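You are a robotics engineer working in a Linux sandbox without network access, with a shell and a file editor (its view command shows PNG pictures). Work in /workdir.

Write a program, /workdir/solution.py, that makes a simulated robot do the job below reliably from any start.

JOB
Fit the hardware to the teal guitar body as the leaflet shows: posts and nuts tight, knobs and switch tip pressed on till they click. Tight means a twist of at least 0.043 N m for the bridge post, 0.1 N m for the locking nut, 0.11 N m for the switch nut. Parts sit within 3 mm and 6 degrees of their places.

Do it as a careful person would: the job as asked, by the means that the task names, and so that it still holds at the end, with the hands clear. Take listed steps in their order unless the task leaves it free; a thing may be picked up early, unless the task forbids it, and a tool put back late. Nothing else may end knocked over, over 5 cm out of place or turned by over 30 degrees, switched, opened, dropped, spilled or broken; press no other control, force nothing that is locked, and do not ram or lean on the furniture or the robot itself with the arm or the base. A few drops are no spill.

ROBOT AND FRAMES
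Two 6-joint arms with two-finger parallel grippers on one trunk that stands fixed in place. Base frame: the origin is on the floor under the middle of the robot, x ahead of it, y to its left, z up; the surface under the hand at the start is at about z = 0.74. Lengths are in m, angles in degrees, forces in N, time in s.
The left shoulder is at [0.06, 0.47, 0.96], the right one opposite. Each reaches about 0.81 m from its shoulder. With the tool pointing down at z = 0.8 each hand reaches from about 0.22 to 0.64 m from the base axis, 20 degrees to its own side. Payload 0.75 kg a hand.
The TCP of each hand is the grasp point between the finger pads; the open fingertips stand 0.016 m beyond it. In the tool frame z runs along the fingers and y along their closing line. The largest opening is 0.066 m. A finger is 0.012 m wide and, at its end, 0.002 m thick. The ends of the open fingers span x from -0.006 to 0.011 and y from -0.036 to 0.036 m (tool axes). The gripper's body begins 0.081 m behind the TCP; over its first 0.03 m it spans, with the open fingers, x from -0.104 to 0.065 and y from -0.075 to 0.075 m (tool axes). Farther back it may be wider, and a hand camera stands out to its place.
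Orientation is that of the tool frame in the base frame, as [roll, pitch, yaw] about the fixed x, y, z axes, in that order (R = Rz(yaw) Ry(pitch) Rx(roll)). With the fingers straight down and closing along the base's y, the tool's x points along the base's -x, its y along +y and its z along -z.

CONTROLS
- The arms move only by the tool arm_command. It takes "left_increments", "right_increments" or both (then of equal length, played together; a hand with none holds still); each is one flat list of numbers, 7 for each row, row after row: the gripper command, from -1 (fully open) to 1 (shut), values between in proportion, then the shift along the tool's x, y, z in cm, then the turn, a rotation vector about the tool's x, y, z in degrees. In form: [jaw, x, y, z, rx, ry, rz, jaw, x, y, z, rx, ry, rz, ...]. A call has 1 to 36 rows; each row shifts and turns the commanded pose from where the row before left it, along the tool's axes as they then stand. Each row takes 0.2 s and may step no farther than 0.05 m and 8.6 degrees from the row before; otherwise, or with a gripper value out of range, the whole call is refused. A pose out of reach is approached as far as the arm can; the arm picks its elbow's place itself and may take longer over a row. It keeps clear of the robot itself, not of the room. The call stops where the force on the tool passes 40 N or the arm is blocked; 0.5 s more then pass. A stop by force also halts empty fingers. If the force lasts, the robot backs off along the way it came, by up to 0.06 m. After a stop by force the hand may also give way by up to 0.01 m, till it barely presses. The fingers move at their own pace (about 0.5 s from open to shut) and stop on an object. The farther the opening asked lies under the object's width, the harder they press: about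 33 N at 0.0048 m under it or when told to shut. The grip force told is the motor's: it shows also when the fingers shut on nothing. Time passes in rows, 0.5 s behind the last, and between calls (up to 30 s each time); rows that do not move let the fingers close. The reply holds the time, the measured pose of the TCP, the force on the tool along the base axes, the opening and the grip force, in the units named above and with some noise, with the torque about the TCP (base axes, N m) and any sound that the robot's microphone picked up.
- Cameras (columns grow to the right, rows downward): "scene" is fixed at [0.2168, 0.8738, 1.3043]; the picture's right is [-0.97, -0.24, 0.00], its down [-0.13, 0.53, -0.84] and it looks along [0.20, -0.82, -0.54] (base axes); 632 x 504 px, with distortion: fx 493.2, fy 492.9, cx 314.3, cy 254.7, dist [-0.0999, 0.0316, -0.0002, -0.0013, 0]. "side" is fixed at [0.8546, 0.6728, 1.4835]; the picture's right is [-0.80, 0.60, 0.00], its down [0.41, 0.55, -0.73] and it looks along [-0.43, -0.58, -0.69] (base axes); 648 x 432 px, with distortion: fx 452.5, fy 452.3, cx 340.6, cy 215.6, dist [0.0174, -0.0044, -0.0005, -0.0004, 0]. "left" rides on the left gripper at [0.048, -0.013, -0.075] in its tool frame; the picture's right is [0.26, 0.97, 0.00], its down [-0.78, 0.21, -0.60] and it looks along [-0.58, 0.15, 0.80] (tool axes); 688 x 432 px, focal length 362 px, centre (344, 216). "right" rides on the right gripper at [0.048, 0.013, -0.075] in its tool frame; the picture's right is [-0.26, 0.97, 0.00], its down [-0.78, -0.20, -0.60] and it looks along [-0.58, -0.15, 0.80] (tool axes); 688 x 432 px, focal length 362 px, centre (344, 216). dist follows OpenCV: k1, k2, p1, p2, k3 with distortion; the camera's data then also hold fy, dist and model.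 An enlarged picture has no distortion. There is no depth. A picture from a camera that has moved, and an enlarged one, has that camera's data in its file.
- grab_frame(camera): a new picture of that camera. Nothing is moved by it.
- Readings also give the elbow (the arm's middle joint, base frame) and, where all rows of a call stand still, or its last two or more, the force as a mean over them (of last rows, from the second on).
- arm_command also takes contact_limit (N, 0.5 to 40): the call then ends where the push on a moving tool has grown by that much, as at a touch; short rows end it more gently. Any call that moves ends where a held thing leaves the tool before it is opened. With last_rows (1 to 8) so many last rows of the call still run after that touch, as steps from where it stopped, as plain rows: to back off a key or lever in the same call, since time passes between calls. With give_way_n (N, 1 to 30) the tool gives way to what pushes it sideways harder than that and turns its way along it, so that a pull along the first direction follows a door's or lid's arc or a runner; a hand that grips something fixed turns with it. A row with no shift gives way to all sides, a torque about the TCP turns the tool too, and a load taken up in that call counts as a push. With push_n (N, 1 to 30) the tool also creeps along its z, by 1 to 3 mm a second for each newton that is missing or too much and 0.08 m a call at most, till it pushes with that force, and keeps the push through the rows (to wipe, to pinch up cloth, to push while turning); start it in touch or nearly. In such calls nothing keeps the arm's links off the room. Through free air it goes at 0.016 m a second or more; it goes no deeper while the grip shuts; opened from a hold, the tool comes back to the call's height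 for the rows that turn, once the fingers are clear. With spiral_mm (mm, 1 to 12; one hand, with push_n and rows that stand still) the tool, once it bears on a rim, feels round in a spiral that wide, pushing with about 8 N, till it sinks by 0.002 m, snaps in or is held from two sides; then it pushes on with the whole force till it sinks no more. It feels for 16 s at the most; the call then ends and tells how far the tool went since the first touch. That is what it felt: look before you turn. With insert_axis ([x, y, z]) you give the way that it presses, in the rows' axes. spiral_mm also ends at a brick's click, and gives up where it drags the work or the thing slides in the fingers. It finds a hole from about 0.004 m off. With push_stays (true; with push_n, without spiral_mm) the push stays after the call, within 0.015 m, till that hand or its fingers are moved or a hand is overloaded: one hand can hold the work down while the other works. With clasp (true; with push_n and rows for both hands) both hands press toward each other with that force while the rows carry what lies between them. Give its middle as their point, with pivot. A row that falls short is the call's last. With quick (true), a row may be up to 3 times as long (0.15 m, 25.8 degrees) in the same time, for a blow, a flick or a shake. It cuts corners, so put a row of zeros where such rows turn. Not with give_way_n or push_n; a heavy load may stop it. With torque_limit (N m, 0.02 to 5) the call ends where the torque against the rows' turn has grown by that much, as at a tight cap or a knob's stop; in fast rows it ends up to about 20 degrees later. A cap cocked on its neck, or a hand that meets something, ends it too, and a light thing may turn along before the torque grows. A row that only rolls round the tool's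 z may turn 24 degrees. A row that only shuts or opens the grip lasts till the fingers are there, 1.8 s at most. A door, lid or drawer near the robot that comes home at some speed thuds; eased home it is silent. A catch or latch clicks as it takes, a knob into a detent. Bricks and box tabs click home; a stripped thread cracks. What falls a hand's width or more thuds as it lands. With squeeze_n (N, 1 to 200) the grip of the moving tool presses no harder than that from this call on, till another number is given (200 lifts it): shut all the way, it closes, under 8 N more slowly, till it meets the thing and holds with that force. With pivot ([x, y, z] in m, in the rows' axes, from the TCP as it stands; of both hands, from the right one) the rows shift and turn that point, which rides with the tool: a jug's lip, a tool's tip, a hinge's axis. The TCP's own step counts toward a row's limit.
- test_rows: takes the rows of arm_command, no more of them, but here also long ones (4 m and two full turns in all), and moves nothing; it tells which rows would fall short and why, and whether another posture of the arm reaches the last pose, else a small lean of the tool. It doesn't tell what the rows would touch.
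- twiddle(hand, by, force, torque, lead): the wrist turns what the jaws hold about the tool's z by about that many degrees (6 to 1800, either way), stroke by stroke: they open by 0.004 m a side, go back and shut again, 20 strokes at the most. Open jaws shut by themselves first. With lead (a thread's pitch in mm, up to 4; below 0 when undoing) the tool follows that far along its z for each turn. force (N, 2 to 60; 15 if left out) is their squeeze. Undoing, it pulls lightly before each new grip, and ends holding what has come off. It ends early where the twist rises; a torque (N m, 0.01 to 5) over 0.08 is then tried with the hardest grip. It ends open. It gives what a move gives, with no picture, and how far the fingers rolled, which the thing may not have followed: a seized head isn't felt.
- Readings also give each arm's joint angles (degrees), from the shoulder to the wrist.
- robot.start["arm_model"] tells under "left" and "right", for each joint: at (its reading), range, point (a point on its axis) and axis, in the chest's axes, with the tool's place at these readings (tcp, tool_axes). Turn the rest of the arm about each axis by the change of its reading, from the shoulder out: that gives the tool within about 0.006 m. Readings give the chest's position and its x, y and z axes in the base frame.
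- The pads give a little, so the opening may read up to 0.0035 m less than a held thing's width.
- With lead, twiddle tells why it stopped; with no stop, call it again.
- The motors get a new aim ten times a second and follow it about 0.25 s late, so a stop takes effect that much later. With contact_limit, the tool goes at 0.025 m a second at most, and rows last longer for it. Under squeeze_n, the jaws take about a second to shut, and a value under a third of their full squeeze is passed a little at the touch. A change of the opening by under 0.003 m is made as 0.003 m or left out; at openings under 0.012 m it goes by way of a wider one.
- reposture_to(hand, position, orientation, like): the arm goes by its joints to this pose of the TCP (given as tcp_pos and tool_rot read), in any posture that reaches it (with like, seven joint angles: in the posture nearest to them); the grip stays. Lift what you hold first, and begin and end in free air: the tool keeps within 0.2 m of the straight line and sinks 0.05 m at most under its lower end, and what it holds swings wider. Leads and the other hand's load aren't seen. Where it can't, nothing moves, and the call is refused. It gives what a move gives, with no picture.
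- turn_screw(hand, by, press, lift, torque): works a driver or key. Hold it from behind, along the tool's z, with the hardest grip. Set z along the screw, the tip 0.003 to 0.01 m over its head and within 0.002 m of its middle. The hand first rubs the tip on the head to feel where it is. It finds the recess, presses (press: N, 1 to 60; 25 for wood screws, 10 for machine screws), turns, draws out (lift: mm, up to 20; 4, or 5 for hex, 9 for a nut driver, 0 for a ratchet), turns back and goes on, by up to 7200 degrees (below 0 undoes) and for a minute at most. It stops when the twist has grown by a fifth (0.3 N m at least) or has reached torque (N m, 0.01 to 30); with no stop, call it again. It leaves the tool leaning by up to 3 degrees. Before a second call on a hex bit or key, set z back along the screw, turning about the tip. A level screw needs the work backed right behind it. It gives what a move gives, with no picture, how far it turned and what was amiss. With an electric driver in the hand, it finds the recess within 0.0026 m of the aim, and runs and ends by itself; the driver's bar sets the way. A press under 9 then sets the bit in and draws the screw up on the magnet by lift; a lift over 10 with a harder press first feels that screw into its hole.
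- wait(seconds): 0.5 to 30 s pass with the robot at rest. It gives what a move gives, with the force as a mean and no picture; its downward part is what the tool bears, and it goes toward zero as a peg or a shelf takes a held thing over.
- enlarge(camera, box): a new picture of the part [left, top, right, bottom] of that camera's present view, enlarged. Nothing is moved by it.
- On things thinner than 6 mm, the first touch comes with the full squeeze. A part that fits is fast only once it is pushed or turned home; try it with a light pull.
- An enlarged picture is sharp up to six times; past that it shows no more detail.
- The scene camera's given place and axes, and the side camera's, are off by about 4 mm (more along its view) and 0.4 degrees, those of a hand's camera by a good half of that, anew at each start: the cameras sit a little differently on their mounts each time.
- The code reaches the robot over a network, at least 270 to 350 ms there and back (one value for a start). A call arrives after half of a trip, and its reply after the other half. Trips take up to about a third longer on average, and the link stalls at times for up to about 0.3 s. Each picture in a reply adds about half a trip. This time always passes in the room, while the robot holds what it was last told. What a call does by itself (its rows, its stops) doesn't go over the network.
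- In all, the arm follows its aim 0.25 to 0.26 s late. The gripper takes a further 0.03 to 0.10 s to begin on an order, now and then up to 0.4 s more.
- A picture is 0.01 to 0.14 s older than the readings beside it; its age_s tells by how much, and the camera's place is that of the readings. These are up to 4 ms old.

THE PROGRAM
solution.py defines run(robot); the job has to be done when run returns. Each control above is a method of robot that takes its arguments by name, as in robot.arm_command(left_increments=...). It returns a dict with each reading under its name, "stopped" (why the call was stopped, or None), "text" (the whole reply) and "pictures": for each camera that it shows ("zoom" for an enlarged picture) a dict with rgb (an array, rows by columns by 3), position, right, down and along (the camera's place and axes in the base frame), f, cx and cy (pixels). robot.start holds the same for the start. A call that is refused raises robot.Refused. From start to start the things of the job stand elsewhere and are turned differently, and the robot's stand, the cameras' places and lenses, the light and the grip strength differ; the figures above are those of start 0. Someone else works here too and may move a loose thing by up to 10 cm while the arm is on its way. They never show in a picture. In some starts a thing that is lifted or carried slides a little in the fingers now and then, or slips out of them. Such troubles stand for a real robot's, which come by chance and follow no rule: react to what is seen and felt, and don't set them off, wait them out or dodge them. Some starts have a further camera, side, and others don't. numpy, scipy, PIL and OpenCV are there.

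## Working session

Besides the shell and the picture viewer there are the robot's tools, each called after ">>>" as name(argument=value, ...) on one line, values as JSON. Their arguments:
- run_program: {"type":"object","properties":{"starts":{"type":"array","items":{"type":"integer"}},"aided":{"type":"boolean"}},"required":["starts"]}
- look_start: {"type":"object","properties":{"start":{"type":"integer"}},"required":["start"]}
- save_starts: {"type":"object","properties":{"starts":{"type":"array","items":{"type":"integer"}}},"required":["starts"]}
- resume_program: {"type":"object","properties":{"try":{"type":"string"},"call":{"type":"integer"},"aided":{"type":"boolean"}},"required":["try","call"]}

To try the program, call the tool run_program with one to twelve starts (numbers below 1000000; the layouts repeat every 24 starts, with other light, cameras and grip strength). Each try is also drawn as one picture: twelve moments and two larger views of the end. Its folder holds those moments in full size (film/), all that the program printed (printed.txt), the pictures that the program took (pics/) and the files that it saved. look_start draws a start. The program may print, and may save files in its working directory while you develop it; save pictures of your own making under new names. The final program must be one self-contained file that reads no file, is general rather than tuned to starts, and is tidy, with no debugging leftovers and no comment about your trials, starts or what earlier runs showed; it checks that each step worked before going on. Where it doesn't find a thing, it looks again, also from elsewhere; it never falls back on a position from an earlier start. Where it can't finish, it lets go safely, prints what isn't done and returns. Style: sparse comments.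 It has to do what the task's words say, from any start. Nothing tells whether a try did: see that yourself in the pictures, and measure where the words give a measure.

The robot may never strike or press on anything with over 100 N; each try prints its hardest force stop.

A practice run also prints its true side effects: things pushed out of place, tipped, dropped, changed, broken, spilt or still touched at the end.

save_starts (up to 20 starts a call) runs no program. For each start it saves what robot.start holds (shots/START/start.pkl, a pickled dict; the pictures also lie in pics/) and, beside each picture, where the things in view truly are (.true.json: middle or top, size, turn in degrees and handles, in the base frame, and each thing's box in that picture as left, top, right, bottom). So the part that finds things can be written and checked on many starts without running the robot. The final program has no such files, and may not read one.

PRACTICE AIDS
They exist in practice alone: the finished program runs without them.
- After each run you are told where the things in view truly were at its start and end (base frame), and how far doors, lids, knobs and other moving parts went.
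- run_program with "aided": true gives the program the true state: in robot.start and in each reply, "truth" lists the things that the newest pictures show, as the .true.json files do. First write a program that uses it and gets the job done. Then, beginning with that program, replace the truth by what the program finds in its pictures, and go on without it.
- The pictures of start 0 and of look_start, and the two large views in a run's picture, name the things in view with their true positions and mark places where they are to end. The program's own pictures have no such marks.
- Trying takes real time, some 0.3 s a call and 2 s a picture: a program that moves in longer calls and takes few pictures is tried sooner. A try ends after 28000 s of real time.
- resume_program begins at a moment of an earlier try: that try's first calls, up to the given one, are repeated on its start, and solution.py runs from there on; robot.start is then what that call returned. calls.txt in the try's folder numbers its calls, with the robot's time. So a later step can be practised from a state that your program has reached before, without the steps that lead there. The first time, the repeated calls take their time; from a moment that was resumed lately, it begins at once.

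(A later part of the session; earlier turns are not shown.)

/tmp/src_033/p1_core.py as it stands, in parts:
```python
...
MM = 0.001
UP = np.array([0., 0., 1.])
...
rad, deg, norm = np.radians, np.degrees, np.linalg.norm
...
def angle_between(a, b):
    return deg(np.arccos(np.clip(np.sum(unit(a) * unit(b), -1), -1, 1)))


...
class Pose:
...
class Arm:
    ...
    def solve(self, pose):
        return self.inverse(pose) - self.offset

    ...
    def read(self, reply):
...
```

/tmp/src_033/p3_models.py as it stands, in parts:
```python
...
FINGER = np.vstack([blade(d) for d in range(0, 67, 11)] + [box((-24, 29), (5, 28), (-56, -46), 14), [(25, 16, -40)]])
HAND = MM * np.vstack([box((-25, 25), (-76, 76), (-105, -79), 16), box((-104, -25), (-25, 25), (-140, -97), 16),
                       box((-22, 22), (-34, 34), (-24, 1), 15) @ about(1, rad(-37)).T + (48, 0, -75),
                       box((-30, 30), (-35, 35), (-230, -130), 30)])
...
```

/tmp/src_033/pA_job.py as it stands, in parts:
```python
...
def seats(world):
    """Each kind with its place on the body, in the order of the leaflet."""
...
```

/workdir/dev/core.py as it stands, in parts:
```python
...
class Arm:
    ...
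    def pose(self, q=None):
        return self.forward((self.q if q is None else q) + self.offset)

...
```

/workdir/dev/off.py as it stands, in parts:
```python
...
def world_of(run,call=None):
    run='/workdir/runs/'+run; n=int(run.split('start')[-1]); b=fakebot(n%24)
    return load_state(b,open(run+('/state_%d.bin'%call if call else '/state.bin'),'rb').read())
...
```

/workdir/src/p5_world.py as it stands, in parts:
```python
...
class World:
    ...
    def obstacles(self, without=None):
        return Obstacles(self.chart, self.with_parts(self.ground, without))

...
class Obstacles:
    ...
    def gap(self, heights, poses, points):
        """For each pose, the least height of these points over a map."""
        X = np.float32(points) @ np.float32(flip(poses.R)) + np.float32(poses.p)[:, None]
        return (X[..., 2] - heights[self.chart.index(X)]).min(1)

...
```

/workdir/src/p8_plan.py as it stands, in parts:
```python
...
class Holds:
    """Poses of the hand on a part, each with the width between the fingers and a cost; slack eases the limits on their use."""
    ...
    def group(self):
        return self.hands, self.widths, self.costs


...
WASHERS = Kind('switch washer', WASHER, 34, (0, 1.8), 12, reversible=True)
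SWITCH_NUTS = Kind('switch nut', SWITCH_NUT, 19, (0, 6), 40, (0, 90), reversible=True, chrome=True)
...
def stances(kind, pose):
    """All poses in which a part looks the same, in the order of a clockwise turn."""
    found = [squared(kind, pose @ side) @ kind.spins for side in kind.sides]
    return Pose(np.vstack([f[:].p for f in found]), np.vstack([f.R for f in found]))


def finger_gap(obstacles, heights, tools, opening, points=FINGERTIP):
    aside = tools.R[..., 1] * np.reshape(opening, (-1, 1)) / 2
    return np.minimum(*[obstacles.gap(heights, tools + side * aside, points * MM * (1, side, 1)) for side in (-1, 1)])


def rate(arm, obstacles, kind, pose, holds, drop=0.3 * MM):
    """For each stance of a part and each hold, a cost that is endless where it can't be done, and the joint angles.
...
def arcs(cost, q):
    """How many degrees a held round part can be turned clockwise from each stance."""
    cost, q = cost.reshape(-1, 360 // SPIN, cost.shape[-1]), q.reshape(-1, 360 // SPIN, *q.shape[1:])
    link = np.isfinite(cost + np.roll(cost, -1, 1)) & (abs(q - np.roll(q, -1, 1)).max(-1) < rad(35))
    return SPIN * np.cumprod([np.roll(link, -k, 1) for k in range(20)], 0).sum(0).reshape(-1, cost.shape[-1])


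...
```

View /workdir/runs/033_start121/film.png

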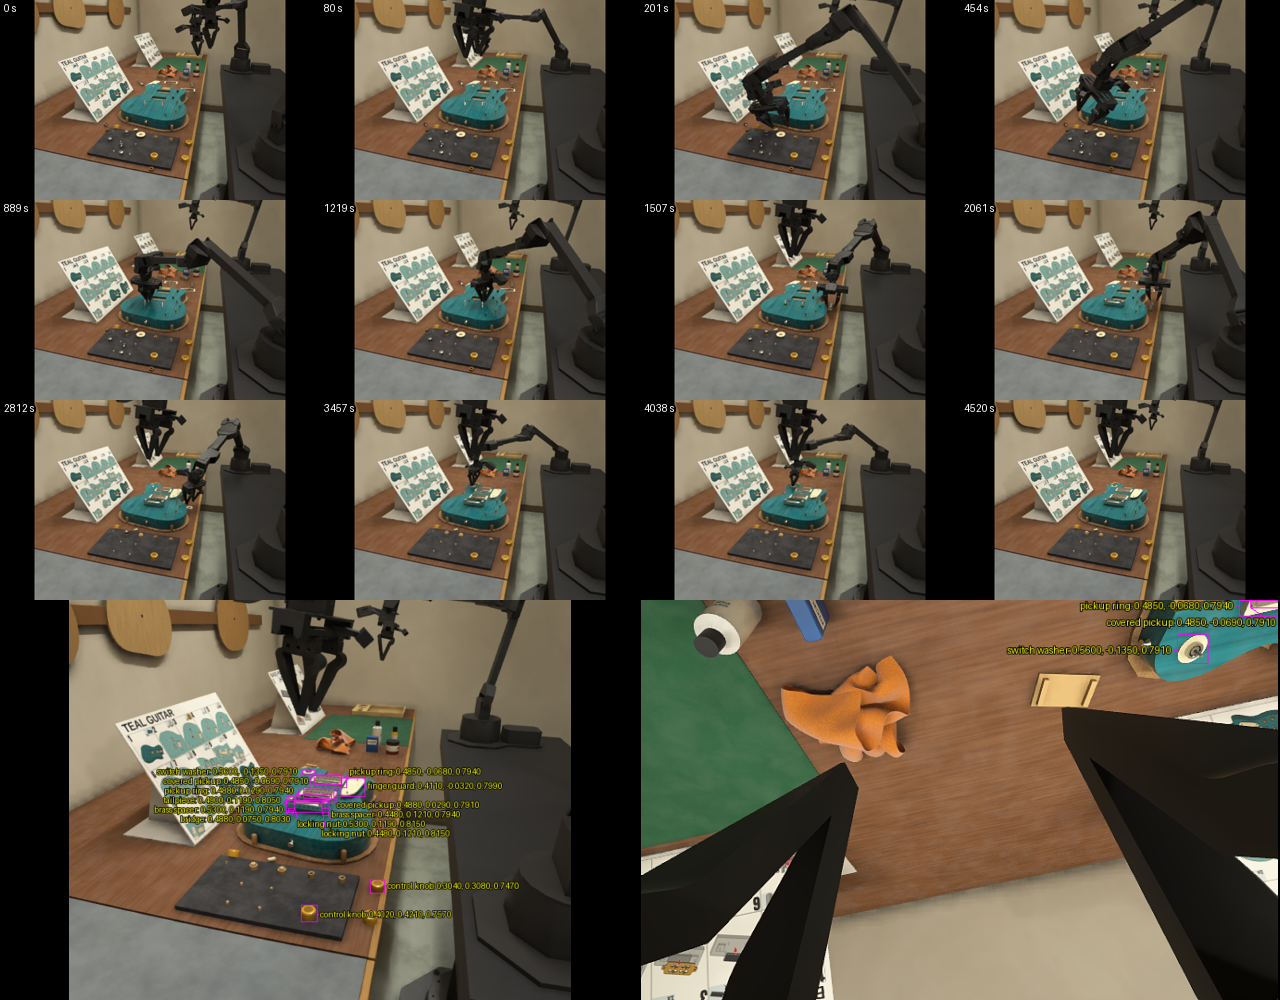

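```bash
cd /workdir; cat src/p5_world.py src/p6_motion.py; cat src/p3_models.py
```

```text
# ---------------------------------------------------------------- plan views

class Chart:
    """A grid on a level over the bench; rows run along x and columns along y."""

    def __init__(self, z, cell, low=(0.1, -0.9), high=(0.9, 0.752)):
        self.z, self.cell, self.low = z, cell, np.array(low)
        self.shape = tuple(np.round((np.array(high) - low) / cell).astype(int))

    def point(self, index):
        xy = self.low + np.asarray(index) * self.cell
        return np.concatenate([xy, np.full_like(xy[..., :1], self.z)], -1)

    def index(self, X):
        cells = np.round((np.asarray(X)[..., :2] - self.low) / self.cell).astype(int)
        return np.clip(cells[..., 0], 0, self.shape[0] - 1), np.clip(cells[..., 1], 0, self.shape[1] - 1)

    def inside(self, curve, margin=0.):
        corners = [np.stack(self.index(curve)[::-1], 1).astype(np.int32)]
        mask = cv2.fillPoly(np.zeros(self.shape, np.uint8), corners, 1)
        return cv2.polylines(mask, corners, True, int(margin >= 0), 1 + int(2 * abs(margin) / self.cell)) > 0

    def warp(self, picture, image):
        K = np.array([[picture.f, 0, picture.c[0]], [0, picture.f, picture.c[1]], [0, 0, 1]])
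        frame = np.c_[(0, self.cell, 0), (self.cell, 0, 0), self.point((0, 0)) - picture.pose.p]
        return cv2.warpPerspective(image, K @ picture.pose.R.T @ frame, self.shape[::-1], flags=cv2.INTER_LINEAR | cv2.WARP_INVERSE_MAP)

    def steepness(self, picture):
        """For each cell the cosine of the angle that the picture sees it under, or 0."""
        x, y = (self.low[k] + np.arange(self.shape[k], dtype=np.float32) * self.cell - picture.pose.p[k] for k in (0, 1))
        x, y, z = x[:, None], y[None], self.z - picture.pose.p[2]
        ahead = x * picture.pose.axis[0] + y * picture.pose.axis[1] + z * picture.pose.axis[2] > 0
        return np.float32(max(-z, 0) / np.sqrt(x * x + y * y + z * z) * ahead * (self.warp(picture, picture.free() * 255) > 250))

    def gather(self, pictures):
        """Sums up the edges that the pictures show on this level."""
        total, weights = np.zeros((*self.shape, 3), np.float32), np.full(self.shape, 0.01, np.float32)
        for picture in pictures:
            weight = cv2.erode(self.steepness(picture), np.ones((5, 5))) ** 6
            if weight.max() > 0.01:
                small = picture.shrunk(self.cell / 1.5 / MM)
                tensor = gradients(cv2.GaussianBlur(self.warp(small, small.rgb), (0, 0), 0.5))
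                total += tensor * (weight / (tensor[..., 0] + tensor[..., 2] + 30))[..., None]
                weights += weight
        self.tensor = total / weights[..., None]
        return self

    def seek(self, shape, z, count, turns=1):
        """The best level poses for a shape with that many equal turns, from the gathered edges."""
        points, tangents = shape.edges(UP, 2.5 * self.cell)
        reach = int(norm(points, axis=1).max() / self.cell) + 2
        maps = [edge_strength(self.tensor, np.cos(a), np.sin(a)) for a in np.arange(12) * np.pi / 12]
        clutter = cv2.blur(np.mean(maps, 0).astype(np.float32), (9, 9))
        maps = [np.pad(np.float32(m - clutter), reach) for m in maps]
        best, yaws = np.zeros((2, *self.shape), np.float32)
        for yaw in np.arange(0, 2 * np.pi / turns, 1.6 / reach):
            total, R = np.zeros(self.shape, np.float32), about(2, yaw)
            kinds = np.round(-bearing(tangents @ R.T) / 15).astype(int) % 12
            for k, (i, j, _) in zip(kinds, np.round(points @ R.T / self.cell).astype(int) + reach):
                total += maps[k][i:i + self.shape[0], j:j + self.shape[1]]
            yaws[total > best] = yaw
            best = np.maximum(best, total)
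        return [Pose((*self.point(at)[:2], z), about(2, yaws[at])) for at in peaks(best, reach // 3)[:count]]


def peaks(score, radius, least=0.):
    found = np.argwhere((score >= cv2.dilate(score, disc(radius))) & (score > least))
    return sorted(map(tuple, found), key=lambda at: -score[at])


def disc(radius):
    return cv2.getStructuringElement(cv2.MORPH_ELLIPSE, (2 * int(radius) + 1,) * 2)


def best_views(pictures, X, count):
    shown = [p for p in pictures if p.sees(X)]
    return sorted(shown, key=lambda p: norm(p.pose.p - X) + norm((p.pose.p - X)[:2]))[:count]


# ---------------------------------------------------------------- the room

def tint(rgb):
    """Two hue coordinates and the brightness, all logarithmic."""
    logs = np.log(cv2.blur(rgb, (3, 3)) + np.float32(8))
    return cv2.transform(logs, np.array([[1, -1, 0], [0, 1, -1], [0.33, 0.33, 0.33]]))


def bare_masks(pictures, body, mat):
    """For each picture of one camera, the pixels that show the body, the mat or the main colour of a stretch of bench."""
    chart, table = Chart(0, 4 * MM), body.p[2] - BODY_DEPTH
    x, y, _ = np.moveaxis(chart.point(np.dstack(np.indices(chart.shape))) - body.p, 2, 0)
    outline = body @ (BODY_OUTLINE * MM)
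    on_body, on_mat = chart.inside(outline), chart.inside(mat @ (MAT_OUTLINE * MM), 0.008)
    stretches = [(chart.inside(outline, 0.06) & ~chart.inside(outline, 0.03), x < 1, 0.12),
                 ((abs(x) < 0.15) & (abs(y - 0.5) < 0.08), y > 0.37, 0.07), ((abs(x) < 0.2) & (y < -0.78), y < -0.65, 0.15)]
    pixels = np.dstack(np.indices(pictures[0].rgb.shape[:2])[::-1, ::2, ::2])
    views = [(tint(p.rgb)[::2, ::2], p.free()[::2, ::2] > 0, chart.index(p.on_level(pixels, table))) for p in pictures]
    usual = [np.median(np.vstack([c[free & sample[at]] for c, free, at in views] + [[(9, 9, 9)]]), 0) for sample, _, _ in stretches]
    for picture, (colour, free, at) in zip(pictures, views):
        bare = on_body[chart.index(picture.on_level(pixels, body.p[2]))] | on_mat[at]
        for (_, stretch, leeway), c in zip(stretches, usual):
            bare |= stretch[at] & (norm((colour - c)[..., :2], axis=2) < leeway) & (abs(colour[..., 2] - c[2] + 0.25) < 0.65)
        mask = cv2.morphologyEx(cv2.morphologyEx(np.uint8(free & bare) * 255, cv2.MORPH_OPEN, disc(2)), cv2.MORPH_CLOSE, disc(2))
        yield cv2.resize(mask, picture.rgb.shape[1::-1])


def carve(pictures, body, mat):
    """Heights of whatever stands about: a place is clear from where the bench can be seen through it."""
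    table = body.p[2] - BODY_DEPTH
    groups = [[p for p in pictures if p.arm is arm] for arm in dict.fromkeys(p.arm for p in pictures)]
    masks = [pair for group in groups for pair in zip(group, bare_masks(group, body, mat))]
    chart = Chart(0, 4 * MM)
    heights = np.full(chart.shape, 1.1, np.float32)
    for chart.z in table + np.array([220, 190, 160, 135, 115, 100, 85, 70, 55, 40, 28, 16, 0]) * MM:
        votes = sum((chart.warp(p, mask) > 200) * (chart.steepness(p) > 0.35) for p, mask in masks)
        heights[votes >= 2] = chart.z
    bare = cv2.morphologyEx(np.uint8(heights < table + MM), cv2.MORPH_OPEN, disc(4))
    rows = bare.argmax(0)[bare.any(0)]
    front = int(np.percentile(rows, 30))
    heights[:front + 3] = table
    return cv2.morphologyEx(heights, cv2.MORPH_OPEN, disc(2)), chart.point((front, 0))[0]


class World:
    """What stands on the bench, as maps of heights: floor is what things can lie on, known adds the fixtures, ground the clutter."""

    def __init__(self, bot, body, mat, pictures):
        self.bot, self.chart, self.parts, self.stand, self.body_checked = bot, Chart(0, MM), [], None, False
        self.vain_grasps, self.examined = [], []
        self.hull, self.front = carve(pictures, body, mat)
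        self.build(body, mat)

    def support(self, X):
        return max(float(self.floor[self.chart.index(X)]), self.table)

    def resting(self, shape, pose):
        """The pose of a thing, raised if it seems to be sunk into what it lies on."""
        X = pose @ shape.corners
        return pose + UP * max(min(map(self.support, X)) - X[:, 2].min(), 0)

    def clear_away(self, shape, pose):
        """Takes a thing that is known by its shape out of the unknown obstacles."""
        self.hull[Chart(0, 4 * MM).inside(footprint(shape, pose), 0.014)] = 0

    def stamp(self, heights, points):
        np.maximum.at(heights, self.chart.index(points), np.float32(points[:, 2]))

    def build(self, body, mat):
        self.body, self.mat, self.table = body, mat, body.p[2] - BODY_DEPTH
        chart, outline = self.chart, body @ (BODY_OUTLINE * MM)
        self.floor = np.full(chart.shape, self.table, np.float32)
        self.floor[:chart.index((self.front + 0.01, 0))[0]] -= 0.1
        self.floor[:, chart.index(mat @ (0, 0.145, 0))[1]:] -= 2 * MM
        self.floor[chart.inside(outline, 0.014)] = self.table + 7 * MM
        self.floor[chart.inside(mat @ (MAT_OUTLINE * MM))] = mat.p[2]
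        for shape, at in MAT_STANDS:
            self.floor[chart.inside(mat @ ((shape.curves[0] + at) * MM))] = mat.p[2] + 8 * MM
        self.floor[chart.inside(outline)] = body.p[2]
        for hollow in HOLLOWS:
            self.floor[chart.inside(body @ (hollow * MM))] = body.p[2] + hollow[0, 2] * MM
        self.known = np.maximum(self.floor, np.float32(self.table))
        for pose, things in ((body, BODY_SOLIDS), (mat, MAT_SOLIDS)):
            for shape, at in things:
                self.stamp(self.known, pose @ (shape.cloud + np.array(at) * MM))
        for shape in STAND if self.stand else ():
            self.stamp(self.known, self.stand @ shape.cloud)
        clutter = cv2.resize(self.hull, chart.shape[::-1], interpolation=cv2.INTER_NEAREST)
        clutter[chart.inside(outline, 0.015) | chart.inside(mat @ (MAT_OUTLINE * MM)) | (clutter < self.table + 8 * MM)] = 0
        self.ground = np.maximum(clutter, self.known)
        self.ground[:chart.index((0.185, 0))[0]] = self.table + 0.1
        for arm in self.bot.arms:
            self.ground[chart.inside(circle(*arm.shoulder, 0.11))] = arm.shoulder[2] + 0.04

    def with_parts(self, heights, without=None):
        heights = heights.copy()
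        for part in self.parts:
            if part is not without and part.pose is not None:
                self.stamp(heights, part.pose @ part.kind.shape.cloud)
        return heights

    def obstacles(self, without=None):
        return Obstacles(self.chart, self.with_parts(self.ground, without))

    def admits(self, shape, pose):
        """Whether a thing could lie so: neither inside something known nor in the air."""
        X, heights = pose @ shape.cloud, self.with_parts(self.known)
        at = self.chart.index(X)
        sunk, afloat = X[:, 2] < heights[at] - 2 * MM, X[:, 2] > cv2.dilate(heights, disc(3))[at] + 7 * MM
        return sunk.mean() < 0.45 and not afloat.all()


def footprint(shape, pose):
    return cv2.convexHull(np.float32(pose @ shape.corners)[:, :2].copy())[:, 0]


class Obstacles:
    def __init__(self, chart, heights):
        self.chart = chart
        self.close, self.near = cv2.dilate(heights, disc(1)), cv2.dilate(heights, disc(3))
        self.wide = cv2.dilate(heights, np.ones((15, 15), np.uint8))
        self.far = cv2.dilate(heights, np.ones((45, 45), np.uint8))

    def gap(self, heights, poses, points):
        """For each pose, the least height of these points over a map."""
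        X = np.float32(points) @ np.float32(flip(poses.R)) + np.float32(poses.p)[:, None]
        return (X[..., 2] - heights[self.chart.index(X)]).min(1)

    def hand_gap(self, poses, opening, load=()):
        """The least height of the whole hand and its load over things, with a wide berth."""
        points = np.vstack([HAND, *both_fingers(FINGER, opening), *load])
        return self.gap(self.far, poses, points)

    def berth(self, path, points):
        """By how much points that ride along a path keep clearer than they must: at first as at its ends, then widely."""
        X = points @ flip(path.R) + path.p[:, None]
        gaps, wide_gaps = (X[..., 2] - heights[self.chart.index(X)] for heights in (self.wide, self.far))
        gone = norm((X - X[[0, -1], None])[..., :2], axis=-1)
        needed = np.minimum(np.where(gone < 0.03, gaps[[0, -1], None] + 0.3 * gone, 1).min(0), 8 * MM)
        return min((gaps - needed).min() + 2 * MM, (wide_gaps - 0.023)[gone.min(0) > 0.07].min(initial=1) / 30)

    def hides(self, X, eye):
        """Whether something stands between the eye and the near side of a small thing at X."""
        ray = unit(eye - X)[..., None, :]
        along = X[..., None, :] + unit(ray * (1, 1, 0)) * 9 * MM + ray * np.arange(0.022, 0.1, 0.008)[:, None]
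        return (along[..., 2] < self.near[self.chart.index(along)]).any(-1)


# ---------------------------------------------------------------- getting about

PARK = rad([5, -10, 95, 0, 85, 0])


def lifted(arm, q, height):
    return q - np.eye(6)[1] * height / norm((arm.tool(q).p - arm.shoulder)[:2])


def drawn_in(q):
    return np.r_[q[0], PARK[1:5], q[5]]


def travel(arm, goal, obstacles, opening=None):
    """Goes to joint angles by the lowest way that keeps a wide berth, setting the jaws meanwhile."""
    for other in arm.bot.arms:
        if other is not arm and abs(other.q - PARK).max() > 0.1 and goal is not PARK:
            travel(other, PARK, obstacles)
    tips = np.vstack([*both_fingers(FINGER[:8], max(arm.opening, opening or 0)), *arm.load()])
    points = np.vstack([HAND, *both_fingers(FINGER, max(arm.opening, opening or 0)), *arm.load()])
    ends = list(zip((arm.q, goal), obstacles.gap(obstacles.far, arm.tool(np.array([arm.q, goal])), tips)))
    ways = [[lifted(arm, q, np.clip(h - gap, 0, 0.25)) for q, gap in ends] for h in (0.03, 0.045, 0.06, 0.08, 0.11, 0.15, 0.2)]
    ways += [[a, drawn_in(a), drawn_in(b), b] for a, b in ([arm.q, goal], ways[2], ways[4], ways[6])]
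    best, best_gap = ways[-1], -1
    for way in [[]] + ways:
        stops = np.array([arm.q, *way, goal])
        qs = np.vstack([np.linspace(a, b, 2 + int(deg(abs(b - a).max()) / 1.3)) for a, b in zip(stops, stops[1:])])
        gap = obstacles.berth(arm.tool(qs), points) - (arm.room(stops[1:]).min() < -8)
        if gap > best_gap:
            best, best_gap = way, gap
        if gap > 0:
            break
    arm.bias = 0 * arm.bias
    stops = [q for q, before in zip([*best, goal], [arm.q, *best]) if q is goal or abs(q - before).max() > 0.01 for _ in range(2)]
    if opening:
        stops.insert(2 * (len(stops) > 2), opening)
    require(not arm.move(stops)['stopped'] and abs(arm.q - goal).max() < rad(5), 'the arm was stopped on its way')


def approach(arm, pose, obstacles, opening=None):
    """Travels to a pose from which fine work begins."""
    travel(arm, arm.reach(pose), obstacles, opening)
    arm.reset()


def clear_view(arm):
    if not arm.held and arm.opening < WIDE - 3 * MM:
        above = lifted(arm, arm.q, 0.05)
        arm.move([above, WIDE, above], rest=3)


def line(arm, pose, gain=0.6, step=8 * MM):
    here = arm.tool()
    swing = rotvec(pose.R @ here.R.T)
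    t = np.linspace(0, 1, 3 + int(max(norm(pose.p - here.p) / step, deg(norm(swing)) / 6)))[1:, None]
    qs = arm.reach(Pose(here.p + (pose.p - here.p) * t, turn(swing * t) @ here.R))
    require(not arm.move(qs, gain)['stopped'], 'the arm was stopped')


def in_view(arm, tools, X, margin):
    """Whether the hand camera shows the points X with a margin of so many pixels, from each of the tool's poses."""
    frame = Picture(np.zeros((432, 688, 3), np.uint8), 362, (344, 216), Pose())
    frame.fingers = arm.masks()
    cameras = (tools @ arm.eye()).inv
    room = cv2.distanceTransform(frame.free(), cv2.DIST_L2, 3)
    local = X @ flip(cameras.R) + cameras.p[:, None]
    u, v = np.moveaxis(np.clip(frame.project(local), 0, (687, 431)).astype(int), 2, 0)
    return room[v, u] * local[..., 2] / 362 > margin


def viewpoints(arm, targets, distances, obstacles, rng):
    """Joint angles from which the hand camera looks at one of the targets, drawn at random."""
    n = 2500
    R = hand_axes(rng.uniform(-180, 180, n), rng.uniform(-35, 45, n), rng.uniform(-25, 25, n))
    spot = arm.eye() @ (unit(rng.uniform((-0.2, -0.4, 1), (0.2, 0, 1), (n, 3))) * rng.uniform(*distances, (n, 1)))
    poses = Pose(targets[rng.integers(len(targets), size=n)] - apply(R, spot), R)
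    qs = arm.solve(poses)
    qs = qs[(arm.room(qs) > 8) & (abs(qs[:, 3]) < rad(75)) & (qs[:, 4] > rad(25))][:500]
    return qs[obstacles.hand_gap(arm.tool(qs), arm.opening) > 0.02]


def visit(arm, targets, half, views, distances, obstacles, most=99, stops=99):
    """Shows each target to the hand camera from several sides; at each stop yields those to be looked at."""
    clear_view(arm)
    targets = np.array(targets)
    qs = viewpoints(arm, targets, distances, obstacles, np.random.default_rng(arm.bot.calls))
    eye = (arm.tool(qs) @ arm.eye()).p[:, None]
    rays, far = unit(eye - targets), norm(eye - targets, axis=2)
    worth = in_view(arm, arm.tool(qs), targets, 0.7 * np.array(half)) & ~obstacles.hides(targets, eye)
    worth = worth * np.clip(5 * (rays[..., 2] - 0.6), 0, 1) * np.clip(8 - 5 * far / distances[1], 0, 1)
    count, plan = np.zeros(len(targets)), []
    while len(qs) and len(plan) < stops:
        gain = worth * (count < views) * (worth > 0.4)
        variety = np.min([np.minimum(deg(abs(qs - qs[i])[:, 3:].max(1)) / 90, 1) for i, _ in plan] + [np.ones(len(qs))], 0)
        i = (np.sort(gain)[:, -most:].sum(1) * (0.3 + variety)).argmax()
        chosen = [k for k in np.argsort(count - gain[i]) if gain[i, k]][:most]
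        if not chosen:
            break
        plan.append((i, chosen))
        count[chosen] += 1
        worth[:, chosen] *= np.minimum(angle_between(rays[:, chosen], rays[i, chosen]) / 40, 1)
    while plan:
        i, chosen = plan.pop(np.argmin([abs(qs[i] - arm.q).max() for i, _ in plan]))
        travel(arm, qs[i], obstacles)
        yield chosen


def close_ups(world, targets, half):
    """Enlarged pictures of each target from three sides, taken by the nearer arm."""
    pictures = [[] for _ in targets]
    for arm in world.bot.arms:
        own = [k for k, X in enumerate(targets) if world.bot.nearer(X) is arm]
        for chosen in visit(arm, [targets[k] for k in own], half, 3, (0.16, 0.24), world.obstacles()) if own else ():
            for k in chosen:
                pictures[own[k]].append(arm.look(targets[own[k]], half))
    return pictures


def sweep(arm):
    """Wide pictures of the bench on the arm's side, with the wrist turned many ways."""
    clear_view(arm)
    pictures = []
    for i, y in enumerate(np.arange(0.02, 0.7 if arm.side == 'right' else 0.6, 0.16)):
        for x in (0.29, 0.41, 0.53, 0.67)[::(-1) ** i]:
            target, n = np.array([x, -arm.sign * y, 0.75]), len(pictures)
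            twist, roll = ((-45, 12), (0, -15), (45, 0), (20, 18), (-20, -10))[n % 5]
            R = hand_axes(bearing(target - arm.shoulder), np.arange(-20, 50, 5), roll) @ about(2, rad(twist))
            poses = Pose(target - R @ (arm.eye() @ (unit([0, -0.3, 1]) * (0.26 + 0.04 * ((n + 1) % 3)))), R)
            qs = arm.solve(poses)
            for q in qs[(arm.room(qs) > 11) & (poses.p[:, 2] > 0.88)][:1]:
                arm.move([q], rest=2)
                pictures.append(arm.look())
    arm.move([PARK])
    return pictures


# ---------------------------------------------------------------- shapes

PAD = np.array([3.3, 0, 16.4]) * MM


def blade(depth):
    """Corners of a finger's section at a depth from its end, in mm, for the finger on the tool's +y side."""
    return [(x, y, 16.4 - depth) for x in (-1.8 - 0.355 * depth, 8.3 + 0.19 * depth) for y in (0.09 * depth, 1.5 + 0.47 * depth)]


def both_fingers(points, opening):
    return [np.array(points) * MM * (1, side, 1) + (0, side * opening / 2, 0) for side in (-1, 1)]


def finger_hulls(opening):
    knuckle = [(x, y, z) for x, z in ((16, -28), (25, -40), (29, -46), (29, -56), (-24, -50), (0, -62)) for y in (4.5, 28)]
    return both_fingers(blade(-0.4) + blade(66), opening - 0.5 * MM) + both_fingers(knuckle, opening)


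def box(x, y, z, step):
    axes = [np.linspace(a, b, 2 + int((b - a) / step)) for a, b in (x, y, z)]
    points = np.array(list(itertools.product(*axes)))
    return points[((points == points.min(0)) | (points == points.max(0))).any(1)]


FINGERTIP = np.vstack([resample(np.array(blade(d))[[0, 1, 3, 2]], 2.8)[0] for d in (0, 2, 5, 8, 12, 16, 21, 26)] + [blade(0)])
FINGER = np.vstack([blade(d) for d in range(0, 67, 11)] + [box((-24, 29), (5, 28), (-56, -46), 14), [(25, 16, -40)]])
HAND = MM * np.vstack([box((-25, 25), (-76, 76), (-105, -79), 16), box((-104, -25), (-25, 25), (-140, -97), 16),
                       box((-22, 22), (-34, 34), (-24, 1), 15) @ about(1, rad(-37)).T + (48, 0, -75),
                       box((-30, 30), (-35, 35), (-230, -130), 30)])

POST = Turned([(0, 0), (1.8, 0), (2.7, 1.3), (2.7, 8), (7.9, 8), (7.9, 12), (2, 12), (2, 20.4), (1, 22), (0, 22)], (2, 7))
SPACER = Turned([(4.2, 0), (7, 0), (7, 7.6), (6.6, 8), (4.2, 8), (3.5, 7.3), (3.5, 0.7)])
NUT = Turned([(4.2, 0), (7.9, 0), (7.9, 8.8), (7, 10.8), (0, 12), (0, 8), (3.3, 8), (3.3, 0.8)])
KNOB = Turned([(4.2, 0), (12.4, 0), (12.4, 10.4), (11.5, 13.1), (7.6, 14), (0, 14), (0, 9), (3.3, 9), (3.3, 0.8)])
TIP = Turned([(2.9, 0), (4.5, 0), (4.5, 8.7), (4.85, 13), (3.5, 15.8), (0, 16.6), (0, 8), (2.1, 8), (2.1, 0.8)], (3,))
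WASHER = Turned([(6.5, 0), (17, 0), (17, 1.5), (16.7, 1.8), (6.8, 1.8), (6.4, 1.4)])
WASHER.cloud += UP * 1.5 * MM  # a thin part that the fingers must stay well above
SWITCH_NUT = Turned([(7.1, 0), (9.5, 0), (9.5, 5.7), (9.2, 6), (7.1, 6), (6.35, 5.3), (6.35, 0.7)])
TAILPIECE = Plate(oblong(0, 0, 11, 100.6, 18, 9), oblong(0, 0, 11, 59.4, 16.2, 3), tiers=[oblong(0, 0, 15, 54.4, 11.1, 1.5)],
                  holes=[circle(x, 0, 11, 3.7) for x in (-41, 41)], dots=[circle(10.35 * i - 25.9, 6, 9, 1.5)[:, [0, 2, 1]] for i in range(6)])
BRIDGE = Plate(oblong(0, 0, 9, 86.6, 13.7, 6.85), oblong(0, 0, 9, 62.6, 8.8, 0.01),
               *[oblong(10.4 * i - 26, 2.1 - 2.1 * (i % 3), 12, 8.6, 2.8, 0.3) for i in range(6)], holes=[circle(x, 0, 9, 2.6) for x in (-37, 37)])
PICKUP = Plate(oblong(0, 0, 25.2, 70, 38, 3), *[circle(10.2 * i - 25.5, y, 26, 2.3) for i in range(6) for y in (-9, 9)],
               tiers=[oblong(0, 0, 26, 68.4, 36.4, 2.5)])
RING = Plate(oblong(0, 0, 8, 89, 46, 3), oblong(0, 0, 8, 72, 40.2, 3.5), windows=[oblong(0, 0, 7.3, 70.7, 38.9, 3.2)], glance=0.1)
GUARD_OUTLINE = 1.008 * np.array([
    (63.6, -4.9), (63.1, 2.3), (61.9, 9.7), (60.6, 14.5), (58.9, 17.9), (56.1, 19), (52.5, 19.7), (44, 20.6), (24.4, 21.5),
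    (4.3, 21.9), (-17.6, 21.9), (-31.3, 21.6), (-44, 20.9), (-53.3, 19.8), (-56.9, 18.9), (-58.9, 17.8), (-60.2, 13.4),
    (-59.7, 7.9), (-58.3, 3.7), (-56.1, -0.3), (-53.7, -3.4), (-49.1, -7.8), (-44.4, -11.1), (-36.7, -14.3), (-30.3, -16),
    (-18.6, -18.1), (-2, -20.2), (22.5, -22.6), (38.9, -24.2), (46.1, -24.3), (53.4, -23), (57.2, -21.2), (61, -17.4),
    (62.7, -13.7), (63.5, -9.4)])
GUARD = Plate(level(GUARD_OUTLINE, 3), holes=[circle(-46, 4.3, 3, 2.5), circle(46, -4.3, 3, 2.5)], glance=0.1)
STAND = [Flat(oblong(0, 0, -10, 92, 48, 0.5)), *[Flat(oblong(x, 0, 0, 8, 36, 0.5)) for x in (-35, 35)]]

BUSHING = Turned([(3.3, 0), (5.87, 0), (5.87, 2.5), (5.4, 3), (4.35, 3), (3.3, 1.8)], (0,))
STUD = Turned([(0, 0), (3.03, 0), (3.03, 23.8), (2, 25), (0, 25)])
SHAFT = Turned([(0, 2.5), (3, 2.5), (3, 11.3), (2, 13), (0, 13)], (2,))
HEXAGON = Flat(circle(0, 0, 2.5, 6.25, 6))
POT = Group((SHAFT, (0, 0, 0)), (HEXAGON, (0, 0, 0)))
GUARD_PIN = Turned([(0, 0), (5, 0), (5, 8), (2, 8), (2, 13.5), (1.05, 15.2), (0, 15.2)], (4,))
SWITCH = Turned([(0, 0), (6, 0), (6, 4.4), (5, 5.5), (5, 7), (1.8, 7), (1.8, 19.8), (1, 21), (0, 21)], (5, 6))
CAVITY = Drawn(oblong(0, 0, 0, 71.8, 39.8, 3.5))
SOCKET = Turned([(3.5, 0), (6, 0), (6, 9.8), (5.8, 10), (4.2, 10), (3.5, 9.3)])

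# The body's own frame lies on its top between the bushings, with y toward its tail.
BODY_OUTLINE = level([
    (-113, 153), (-128, 140), (-144, 116), (-150, 97), (-153, 80), (-153, 50), (-146, 21), (-134, -7), (-114, -36), (-105, -57),
    (-103, -78), (-106, -104), (-118, -146), (-121, -166), (-121, -183), (-116, -195), (-108, -204), (-101, -206), (-91, -206),
    (-71, -194), (-54, -195), (-42, -204), (-35, -220), (-30, -243), (26, -243), (57, -253), (77, -253), (94, -248), (103, -241),
    (112, -230), (117, -217), (118, -202), (113, -176), (93, -126), (91, -115), (92, -98), (97, -77), (102, -67), (133, -21),
    (147, 11), (151, 29), (152, 60), (149, 77), (140, 98), (131, 112), (116, 125), (97, 136), (72, 144), (-8, 159), (-45, 165),
    (-72, 165), (-97, 160)], 0) + (1.2, -0.6, 0)
BODY_DEPTH = 49 * MM
BUSHINGS = [(37, 0, 0), (-37, 0, 0)]
STUDS = [(41, 44, 0), (-41, 44, 0)]
POTS = [(-74, 126, 0), (-110, 88, 0), (-118, 37, 0), (-98, -11, 0)]
GUARD_PINS = [(-70, -62, 0), (-78, -154, 0)]
CAVITIES = [(0, -46, 0), (0, -144, 0)]
SWITCHES = [(76, -209, 0)]
HOLLOWS = [*[oblong(x, y, -11, 71, 39, 3) for x, y, z in CAVITIES], oblong(0, -211, -16, 58, 72, 3)]
FIXTURES = [(shape, at) for shape, places in ((BUSHING, BUSHINGS), (STUD, STUDS), (POT, POTS), (GUARD_PIN, GUARD_PINS),
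                                              (CAVITY, CAVITIES), (SWITCH, SWITCHES)) for at in places]
BODY = Group((Drawn(BODY_OUTLINE), (0, 0, 0)), *[(CAVITY, at) for at in CAVITIES], *[(BUSHING, at) for at in BUSHINGS],
             *[(HEXAGON, at) for at in POTS])

# The mat's own frame lies on its top under the washer's stand.
MAT_OUTLINE = oblong(0, 56, 0, 290, 170, 0.1)
MAT_DEPTH = 10 * MM
SOCKETS = [(-58, 0, 0), (-116, 0, 0)]
MAT = Drawn(MAT_OUTLINE, circle(0, 0, 9.8, 17), circle(58, 0, 14, 9.3), *[circle(x, y, 10, 6) for x, y, z in SOCKETS])
MAT_STANDS = [(Flat(circle(0, 0, 8, r), tiers=[circle(0, 0, top, 5)]), (x, 0, 0)) for x, r, top in ((0, 11, 10), (58, 9, 12))]
MAT_SOLIDS = [*[(SOCKET, at) for at in SOCKETS], *MAT_STANDS, (Flat(circle(0, 0, 8, 2)), (116, 0, 0)),
              *[(Flat(circle(0, 0, 7, 3)), (x, y, 0)) for x in (0, 58) for y in (56, 112)]]
MAT_MARKS = [*[(SOCKET, at) for at in SOCKETS], (WASHER, (0, 0, 8)), (SWITCH_NUT, (58, 0, 8))]
CRADLE_PEG = Flat(circle(0, 0, -16, 7))
BODY_SOLIDS = [*[(shape, at) for shape, at in FIXTURES if isinstance(shape, Turned)], *[(s, at) for s in (SHAFT, HEXAGON) for at in POTS],
               *[(CRADLE_PEG, at) for at in ((0, 162, 0), (-110, 162, 0), (91, 146, 0), (-131, -22, 0), (70, -256, 0))]]
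```

```bash
cd /workdir; cat > /tmp/a.py <<'E'
exec(open('/workdir/dev/off.py').read())
w=world_of('033_start121',1335)
part=[p for p in w.parts if p.kind is SWITCH_NUTS][0]
kind,seat=[s for s in seats(w) if s[0] is SWITCH_NUTS][0]
print(seat.pose.p, [np.round(deg(a.offset),2) for a in w.bot.arms])
ob=w.obstacles(part)
for slack in (0,1.5,3,6):
    holds=Holds(kind.holds.group(),slack=slack)
    arm=w.bot.right
    cost,q=rate(arm,ob,kind,Pose(seat.pose.p),holds)
    arc=arcs(cost,q)[:24]; lean=angle_between(holds.hands.axis,-UP)
    print('slack',slack,{round(l,1):int(arc[:,abs(lean-l)<.1].max()) for l in np.unique(lean.round(1)) if l<50})
tools=stances(kind,Pose(seat.pose.p))[:,None]@holds.hands
for l in (0,7.5,15,22.5,30,37.5):
    for g in np.where(abs(lean-l)<.1)[0]:
        if np.isfinite(cost[:24,g]).any() and holds.costs[g]<np.sort(holds.costs[(abs(lean-l)<.1)&np.isfinite(cost[:24]).any(0)])[:3].max()+1e-9:
            print(l,g,holds.hands.p[g]/MM,round(holds.costs[g],2)); print('  q2',np.round(deg(q[:24,g,2])).astype(int)); print('  q5',np.round(deg(q[:24,g,5])).astype(int)); print('  ok',np.isfinite(cost[:24,g]).astype(int))
E
OMP_NUM_THREADS=1 python /tmp/a.py
```

```text
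[ 0.57 -0.13  0.79] [array([-0.49,  0.17, -0.29, -0.59,  0.56, -3.95]), array([-1.09,  0.09, -0.83,  4.34, -0.59, -0.42])]
slack 0 {np.float64(0.0): 0, np.float64(7.5): 15, np.float64(15.0): 0, np.float64(22.5): 0, np.float64(30.0): 0, np.float64(37.5): 0, np.float64(45.0): 0}
slack 1.5 {np.float64(0.0): 0, np.float64(7.5): 30, np.float64(15.0): 0, np.float64(22.5): 0, np.float64(30.0): 0, np.float64(37.5): 0, np.float64(45.0): 0}
slack 3 {np.float64(0.0): 0, np.float64(7.5): 45, np.float64(15.0): 0, np.float64(22.5): 0, np.float64(30.0): 0, np.float64(37.5): 0, np.float64(45.0): 0}
slack 6 {np.float64(0.0): 0, np.float64(7.5): 75, np.float64(15.0): 0, np.float64(22.5): 0, np.float64(30.0): 0, np.float64(37.5): 0, np.float64(45.0): 0}
7.5 361 [ 2.7   0.   19.69] 0.75
  q2 [12 12 12 12 12 12 24 32 36 39 39 38 35 29 14 12 12 12 12 12 12 12 12 12]
  q5 [  33   48   63   77   92  107  122  137  152  168 -175 -159 -143 -128 -114  -99  -84  -69  -54  -40  -25  -10    4   19]
  ok [0 0 0 0 0 0 0 1 1 1 0 1 1 1 0 0 0 0 0 0 0 0 0 0]
7.5 409 [ 3.74  0.   20.54] 0.74
  q2 [29 22 12 12 12 12 12 12 12 12 12 12 12 12 12 12 12 12 14 26 30 33 33 32]
  q5 [  36   51   66   81   96  110  125  140  155  169 -176 -161 -146 -132 -117 -102  -87  -72  -57  -43  -27  -11    5   20]
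  ok [1 0 0 0 0 0 0 0 0 0 0 0 0 0 0 0 0 0 0 1 1 1 1 1]
```

```bash
cd /workdir; cat > /tmp/a.py <<'E'
exec(open('/workdir/dev/off.py').read())
w=world_of('033_start121',1335)
part=[p for p in w.parts if p.kind is SWITCH_NUTS][0]
kind,seat=[s for s in seats(w) if s[0] is SWITCH_NUTS][0]
ob=w.obstacles(part); arm=w.bot.right
print(seat.pose.p/MM, w.body.p/MM,[p.pose.p/MM for p in w.parts if p.kind is WASHERS])
holds=Holds(kind.holds.group(),slack=0)
lean=angle_between(holds.hands.axis,-UP)
tools=stances(kind,Pose(seat.pose.p))[:24,None]@holds.hands
q=arm.solve(tools)
for g in np.where((lean<23)&(lean>5))[0]:
    T=tools[:,g]
    tips=np.minimum(*[finger_gap(ob,ob.close,T,holds.widths[g]+m) for m in (0,5*MM)])
    hand=np.minimum(ob.gap(ob.wide,T,HAND),finger_gap(ob,ob.wide,T,holds.widths[g]+5*MM,FINGER[8:]))
    ok=deg(q[:,g,2])>32
    print(round(lean[g],1),g,holds.hands.p[g]/MM,round(holds.costs[g],2),'n',ok.sum(),'tips',np.round(np.median(tips[ok])/MM,2) if ok.any() else '','hand',np.round(hand[ok].min()/MM,1) if ok.any() else '')
E
OMP_NUM_THREADS=1 python /tmp/a.py
```

```text
[ 571.37 -126.87  791.47] [493.42  81.42 789.67] [array([ 570.57, -125.76,  791.6 ])]
22.5 325 [ 6.93  0.   18.42] 0.8 n 10 tips -0.85 hand 16.5
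22.5 326 [ 6.43  0.   17.22] 0.41 n 10 tips -2.05 hand 15.3
22.5 327 [ 5.97  0.   16.11] 0.24 n 10 tips -3.16 hand 14.2
22.5 328 [ 5.51  0.   15.  ] 0.18 n 10 tips -4.27 hand 13.1
22.5 329 [ 4.98  0.   13.71] 0.16 n 10 tips -5.56 hand 11.8
22.5 330 [ 4.25  0.   11.96] 0.18 n 10 tips -7.32 hand 10.0
22.5 331 [ 9.52  0.   17.35] 0.69 n 10 tips -1.92 hand 15.4
22.5 332 [ 9.02  0.   16.15] 0.3 n 10 tips -3.12 hand 14.2
22.5 333 [ 8.56  0.   15.04] 0.13 n 10 tips -4.23 hand 13.1
22.5 334 [ 8.1   0.   13.93] 0.06 n 10 tips -5.34 hand 12.0
22.5 335 [ 7.56  0.   12.64] 0.05 n 10 tips -6.63 hand 10.7
22.5 336 [ 6.84  0.   10.88] 0.06 n 10 tips -8.39 hand 8.9
22.5 337 [12.01  0.   16.32] 0.97 n 10 tips -2.96 hand 14.4
22.5 338 [11.51  0.   15.12] 0.79 n 10 tips -4.16 hand 13.2
22.5 339 [11.05  0.   14.01] 0.62 n 10 tips -5.26 hand 12.1
22.5 340 [10.59  0.   12.9 ] 0.45 n 10 tips -6.37 hand 11.0
22.5 341 [10.06  0.   11.61] 0.31 n 10 tips -7.67 hand 9.7
22.5 342 [9.33 0.   9.85] 0.19 n 10 tips -9.42 hand 7.9
15.0 343 [ 4.86  0.   19.19] 0.77 n 9 tips -0.54 hand 18.7
15.0 344 [ 4.52  0.   17.94] 0.38 n 9 tips -1.8 hand 17.4
15.0 345 [ 4.21  0.   16.78] 0.24 n 9 tips -2.96 hand 16.3
15.0 346 [ 3.9   0.   15.62] 0.18 n 9 tips -4.12 hand 15.1
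15.0 347 [ 3.54  0.   14.27] 0.16 n 9 tips -5.47 hand 13.8
15.0 348 [ 3.05  0.   12.43] 0.18 n 9 tips -7.31 hand 11.9
15.0 349 [ 7.56  0.   18.47] 0.65 n 9 tips -1.27 hand 18.0
15.0 350 [ 7.23  0.   17.21] 0.27 n 9 tips -2.52 hand 16.7
15.0 351 [ 6.91  0.   16.06] 0.13 n 9 tips -3.68 hand 15.5
15.0 352 [ 6.6  0.  14.9] 0.07 n 9 tips -4.84 hand 14.4
15.0 353 [ 6.24  0.   13.54] 0.05 n 9 tips -6.2 hand 13.0
15.0 354 [ 5.75  0.   11.71] 0.06 n 9 tips -8.03 hand 11.2
15.0 355 [10.17  0.   17.77] 0.87 n 9 tips -1.97 hand 17.3
15.0 356 [ 9.83  0.   16.52] 0.72 n 9 tips -3.22 hand 16.0
15.0 357 [ 9.52  0.   15.36] 0.59 n 9 tips -4.38 hand 14.8
15.0 358 [ 9.21  0.   14.2 ] 0.45 n 9 tips -5.54 hand 13.7
15.0 359 [ 8.85  0.   12.85] 0.34 n 9 tips -6.89 hand 12.3
15.0 360 [ 8.36  0.   11.01] 0.25 n 9 tips -8.73 hand 10.5
7.5 361 [ 2.7   0.   19.69] 0.75 n 6 tips -0.24 hand 20.6
7.5 362 [ 2.53  0.   18.4 ] 0.36 n 6 tips -1.53 hand 19.3
7.5 363 [ 2.38  0.   17.21] 0.25 n 6 tips -2.72 hand 18.1
7.5 364 [ 2.22  0.   16.02] 0.19 n 6 tips -3.9 hand 16.9
7.5 365 [ 2.04  0.   14.63] 0.16 n 6 tips -5.29 hand 15.5
7.5 366 [ 1.79  0.   12.75] 0.18 n 6 tips -7.18 hand 13.6
7.5 367 [ 5.48  0.   19.32] 0.63 n 6 tips -0.6 hand 20.2
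7.5 368 [ 5.31  0.   18.04] 0.25 n 6 tips -1.89 hand 18.9
7.5 369 [ 5.15  0.   16.85] 0.13 n 6 tips -3.08 hand 17.7
7.5 370 [ 4.99  0.   15.66] 0.08 n 6 tips -4.27 hand 16.5
7.5 371 [ 4.81  0.   14.27] 0.05 n 6 tips -5.66 hand 15.1
7.5 372 [ 4.56  0.   12.38] 0.06 n 6 tips -7.54 hand 13.3
7.5 373 [ 8.15  0.   18.97] 0.77 n 7 tips -0.95 hand 19.8
7.5 374 [ 7.98  0.   17.68] 0.64 n 7 tips -2.24 hand 18.5
7.5 375 [ 7.83  0.   16.49] 0.53 n 7 tips -3.43 hand 17.4
7.5 376 [ 7.67  0.   15.3 ] 0.41 n 7 tips -4.62 hand 16.2
7.5 377 [ 7.49  0.   13.92] 0.32 n 7 tips -6.01 hand 14.8
7.5 378 [ 7.24  0.   12.03] 0.25 n 7 tips -7.89 hand 12.9
7.5 397 [-1.71  0.   19.82] 0.75 n 5 tips -0.95 hand 20.3
7.5 398 [-1.54  0.   18.53] 0.49 n 5 tips -2.24 hand 19.0
7.5 399 [-1.38  0.   17.34] 0.33 n 5 tips -3.43 hand 17.8
7.5 400 [-1.23  0.   16.15] 0.19 n 5 tips -4.62 hand 16.6
7.5 401 [-1.04  0.   14.76] 0.16 n 5 tips -6.01 hand 15.3
7.5 402 [-0.8   0.   12.88] 0.18 n 5 tips -7.89 hand 13.4
7.5 403 [ 1.07  0.   20.19] 0.63 n 4 tips -0.59 hand 20.7
7.5 404 [ 1.24  0.   18.9 ] 0.25 n 4 tips -1.88 hand 19.4
7.5 405 [ 1.39  0.   17.71] 0.13 n 4 tips -3.07 hand 18.2
7.5 406 [ 1.55  0.   16.52] 0.08 n 4 tips -4.26 hand 17.0
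7.5 407 [ 1.73  0.   15.13] 0.05 n 4 tips -5.65 hand 15.6
7.5 408 [ 1.98  0.   13.25] 0.06 n 4 tips -7.53 hand 13.7
7.5 409 [ 3.74  0.   20.54] 0.74 n 2 tips -0.24 hand 21.0
7.5 410 [ 3.91  0.   19.25] 0.45 n 2 tips -1.53 hand 19.7
7.5 411 [ 4.07  0.   18.06] 0.33 n 2 tips -2.72 hand 18.6
7.5 412 [ 4.23  0.   16.87] 0.22 n 2 tips -3.9 hand 17.4
7.5 413 [ 4.41  0.   15.48] 0.15 n 2 tips -5.29 hand 16.0
7.5 414 [ 4.66  0.   13.6 ] 0.17 n 2 tips -7.18 hand 14.1
15.0 415 [-3.89  0.   19.45] 0.77 n 9 tips -1.97 hand 18.2
15.0 416 [-3.55  0.   18.2 ] 0.59 n 9 tips -3.22 hand 16.9
15.0 417 [-3.24  0.   17.04] 0.43 n 9 tips -4.38 hand 15.8
15.0 418 [-2.93  0.   15.88] 0.26 n 9 tips -5.54 hand 14.6
15.0 419 [-2.57  0.   14.53] 0.16 n 9 tips -6.89 hand 13.3
15.0 420 [-2.08  0.   12.69] 0.18 n 9 tips -8.73 hand 11.4
15.0 421 [-1.19  0.   20.18] 0.65 n 9 tips -1.24 hand 18.9
15.0 422 [-0.85  0.   18.92] 0.27 n 9 tips -2.5 hand 17.7
15.0 423 [-0.54  0.   17.76] 0.13 n 9 tips -3.66 hand 16.5
15.0 424 [-0.23  0.   16.6 ] 0.07 n 9 tips -4.82 hand 15.4
15.0 425 [ 0.13  0.   15.25] 0.05 n 9 tips -6.17 hand 14.0
15.0 426 [ 0.63  0.   13.42] 0.06 n 9 tips -8.0 hand 12.2
15.0 427 [ 1.42  0.   20.88] 0.76 n 8 tips -0.54 hand 19.6
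15.0 428 [ 1.76  0.   19.62] 0.37 n 8 tips -1.8 hand 18.4
15.0 429 [ 2.07  0.   18.46] 0.24 n 8 tips -2.96 hand 17.2
15.0 430 [ 2.38  0.   17.3 ] 0.18 n 8 tips -4.12 hand 16.1
15.0 431 [ 2.74  0.   15.95] 0.15 n 8 tips -5.47 hand 14.7
15.0 432 [ 3.23  0.   14.12] 0.17 n 8 tips -7.31 hand 12.9
22.5 433 [-6.01  0.   18.8 ] 0.88 n 10 tips -2.96 hand 15.8
22.5 434 [-5.51  0.   17.6 ] 0.68 n 10 tips -4.16 hand 14.6
22.5 435 [-5.05  0.   16.5 ] 0.51 n 10 tips -5.26 hand 13.5
22.5 436 [-4.59  0.   15.39] 0.33 n 10 tips -6.37 hand 12.4
22.5 437 [-4.05  0.   14.09] 0.17 n 10 tips -7.67 hand 11.1
22.5 438 [-3.33  0.   12.34] 0.18 n 10 tips -9.42 hand 9.3
22.5 439 [-3.42  0.   19.88] 0.69 n 10 tips -1.88 hand 16.8
22.5 440 [-2.92  0.   18.68] 0.3 n 10 tips -3.08 hand 15.6
22.5 441 [-2.46  0.   17.57] 0.13 n 10 tips -4.19 hand 14.5
22.5 442 [-2.    0.   16.46] 0.06 n 10 tips -5.3 hand 13.4
22.5 443 [-1.47  0.   15.16] 0.05 n 10 tips -6.6 hand 12.1
22.5 444 [-0.74  0.   13.41] 0.06 n 10 tips -8.35 hand 10.4
22.5 445 [-0.92  0.   20.91] 0.8 n 10 tips -0.85 hand 17.9
22.5 446 [-0.43  0.   19.71] 0.41 n 10 tips -2.05 hand 16.7
22.5 447 [ 0.03  0.   18.6 ] 0.23 n 10 tips -3.16 hand 15.6
22.5 448 [ 0.49  0.   17.49] 0.17 n 10 tips -4.27 hand 14.5
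22.5 449 [ 1.03  0.   16.2 ] 0.15 n 10 tips -5.56 hand 13.2
22.5 450 [ 1.75  0.   14.44] 0.17 n 9 tips -7.32 hand 11.4
```

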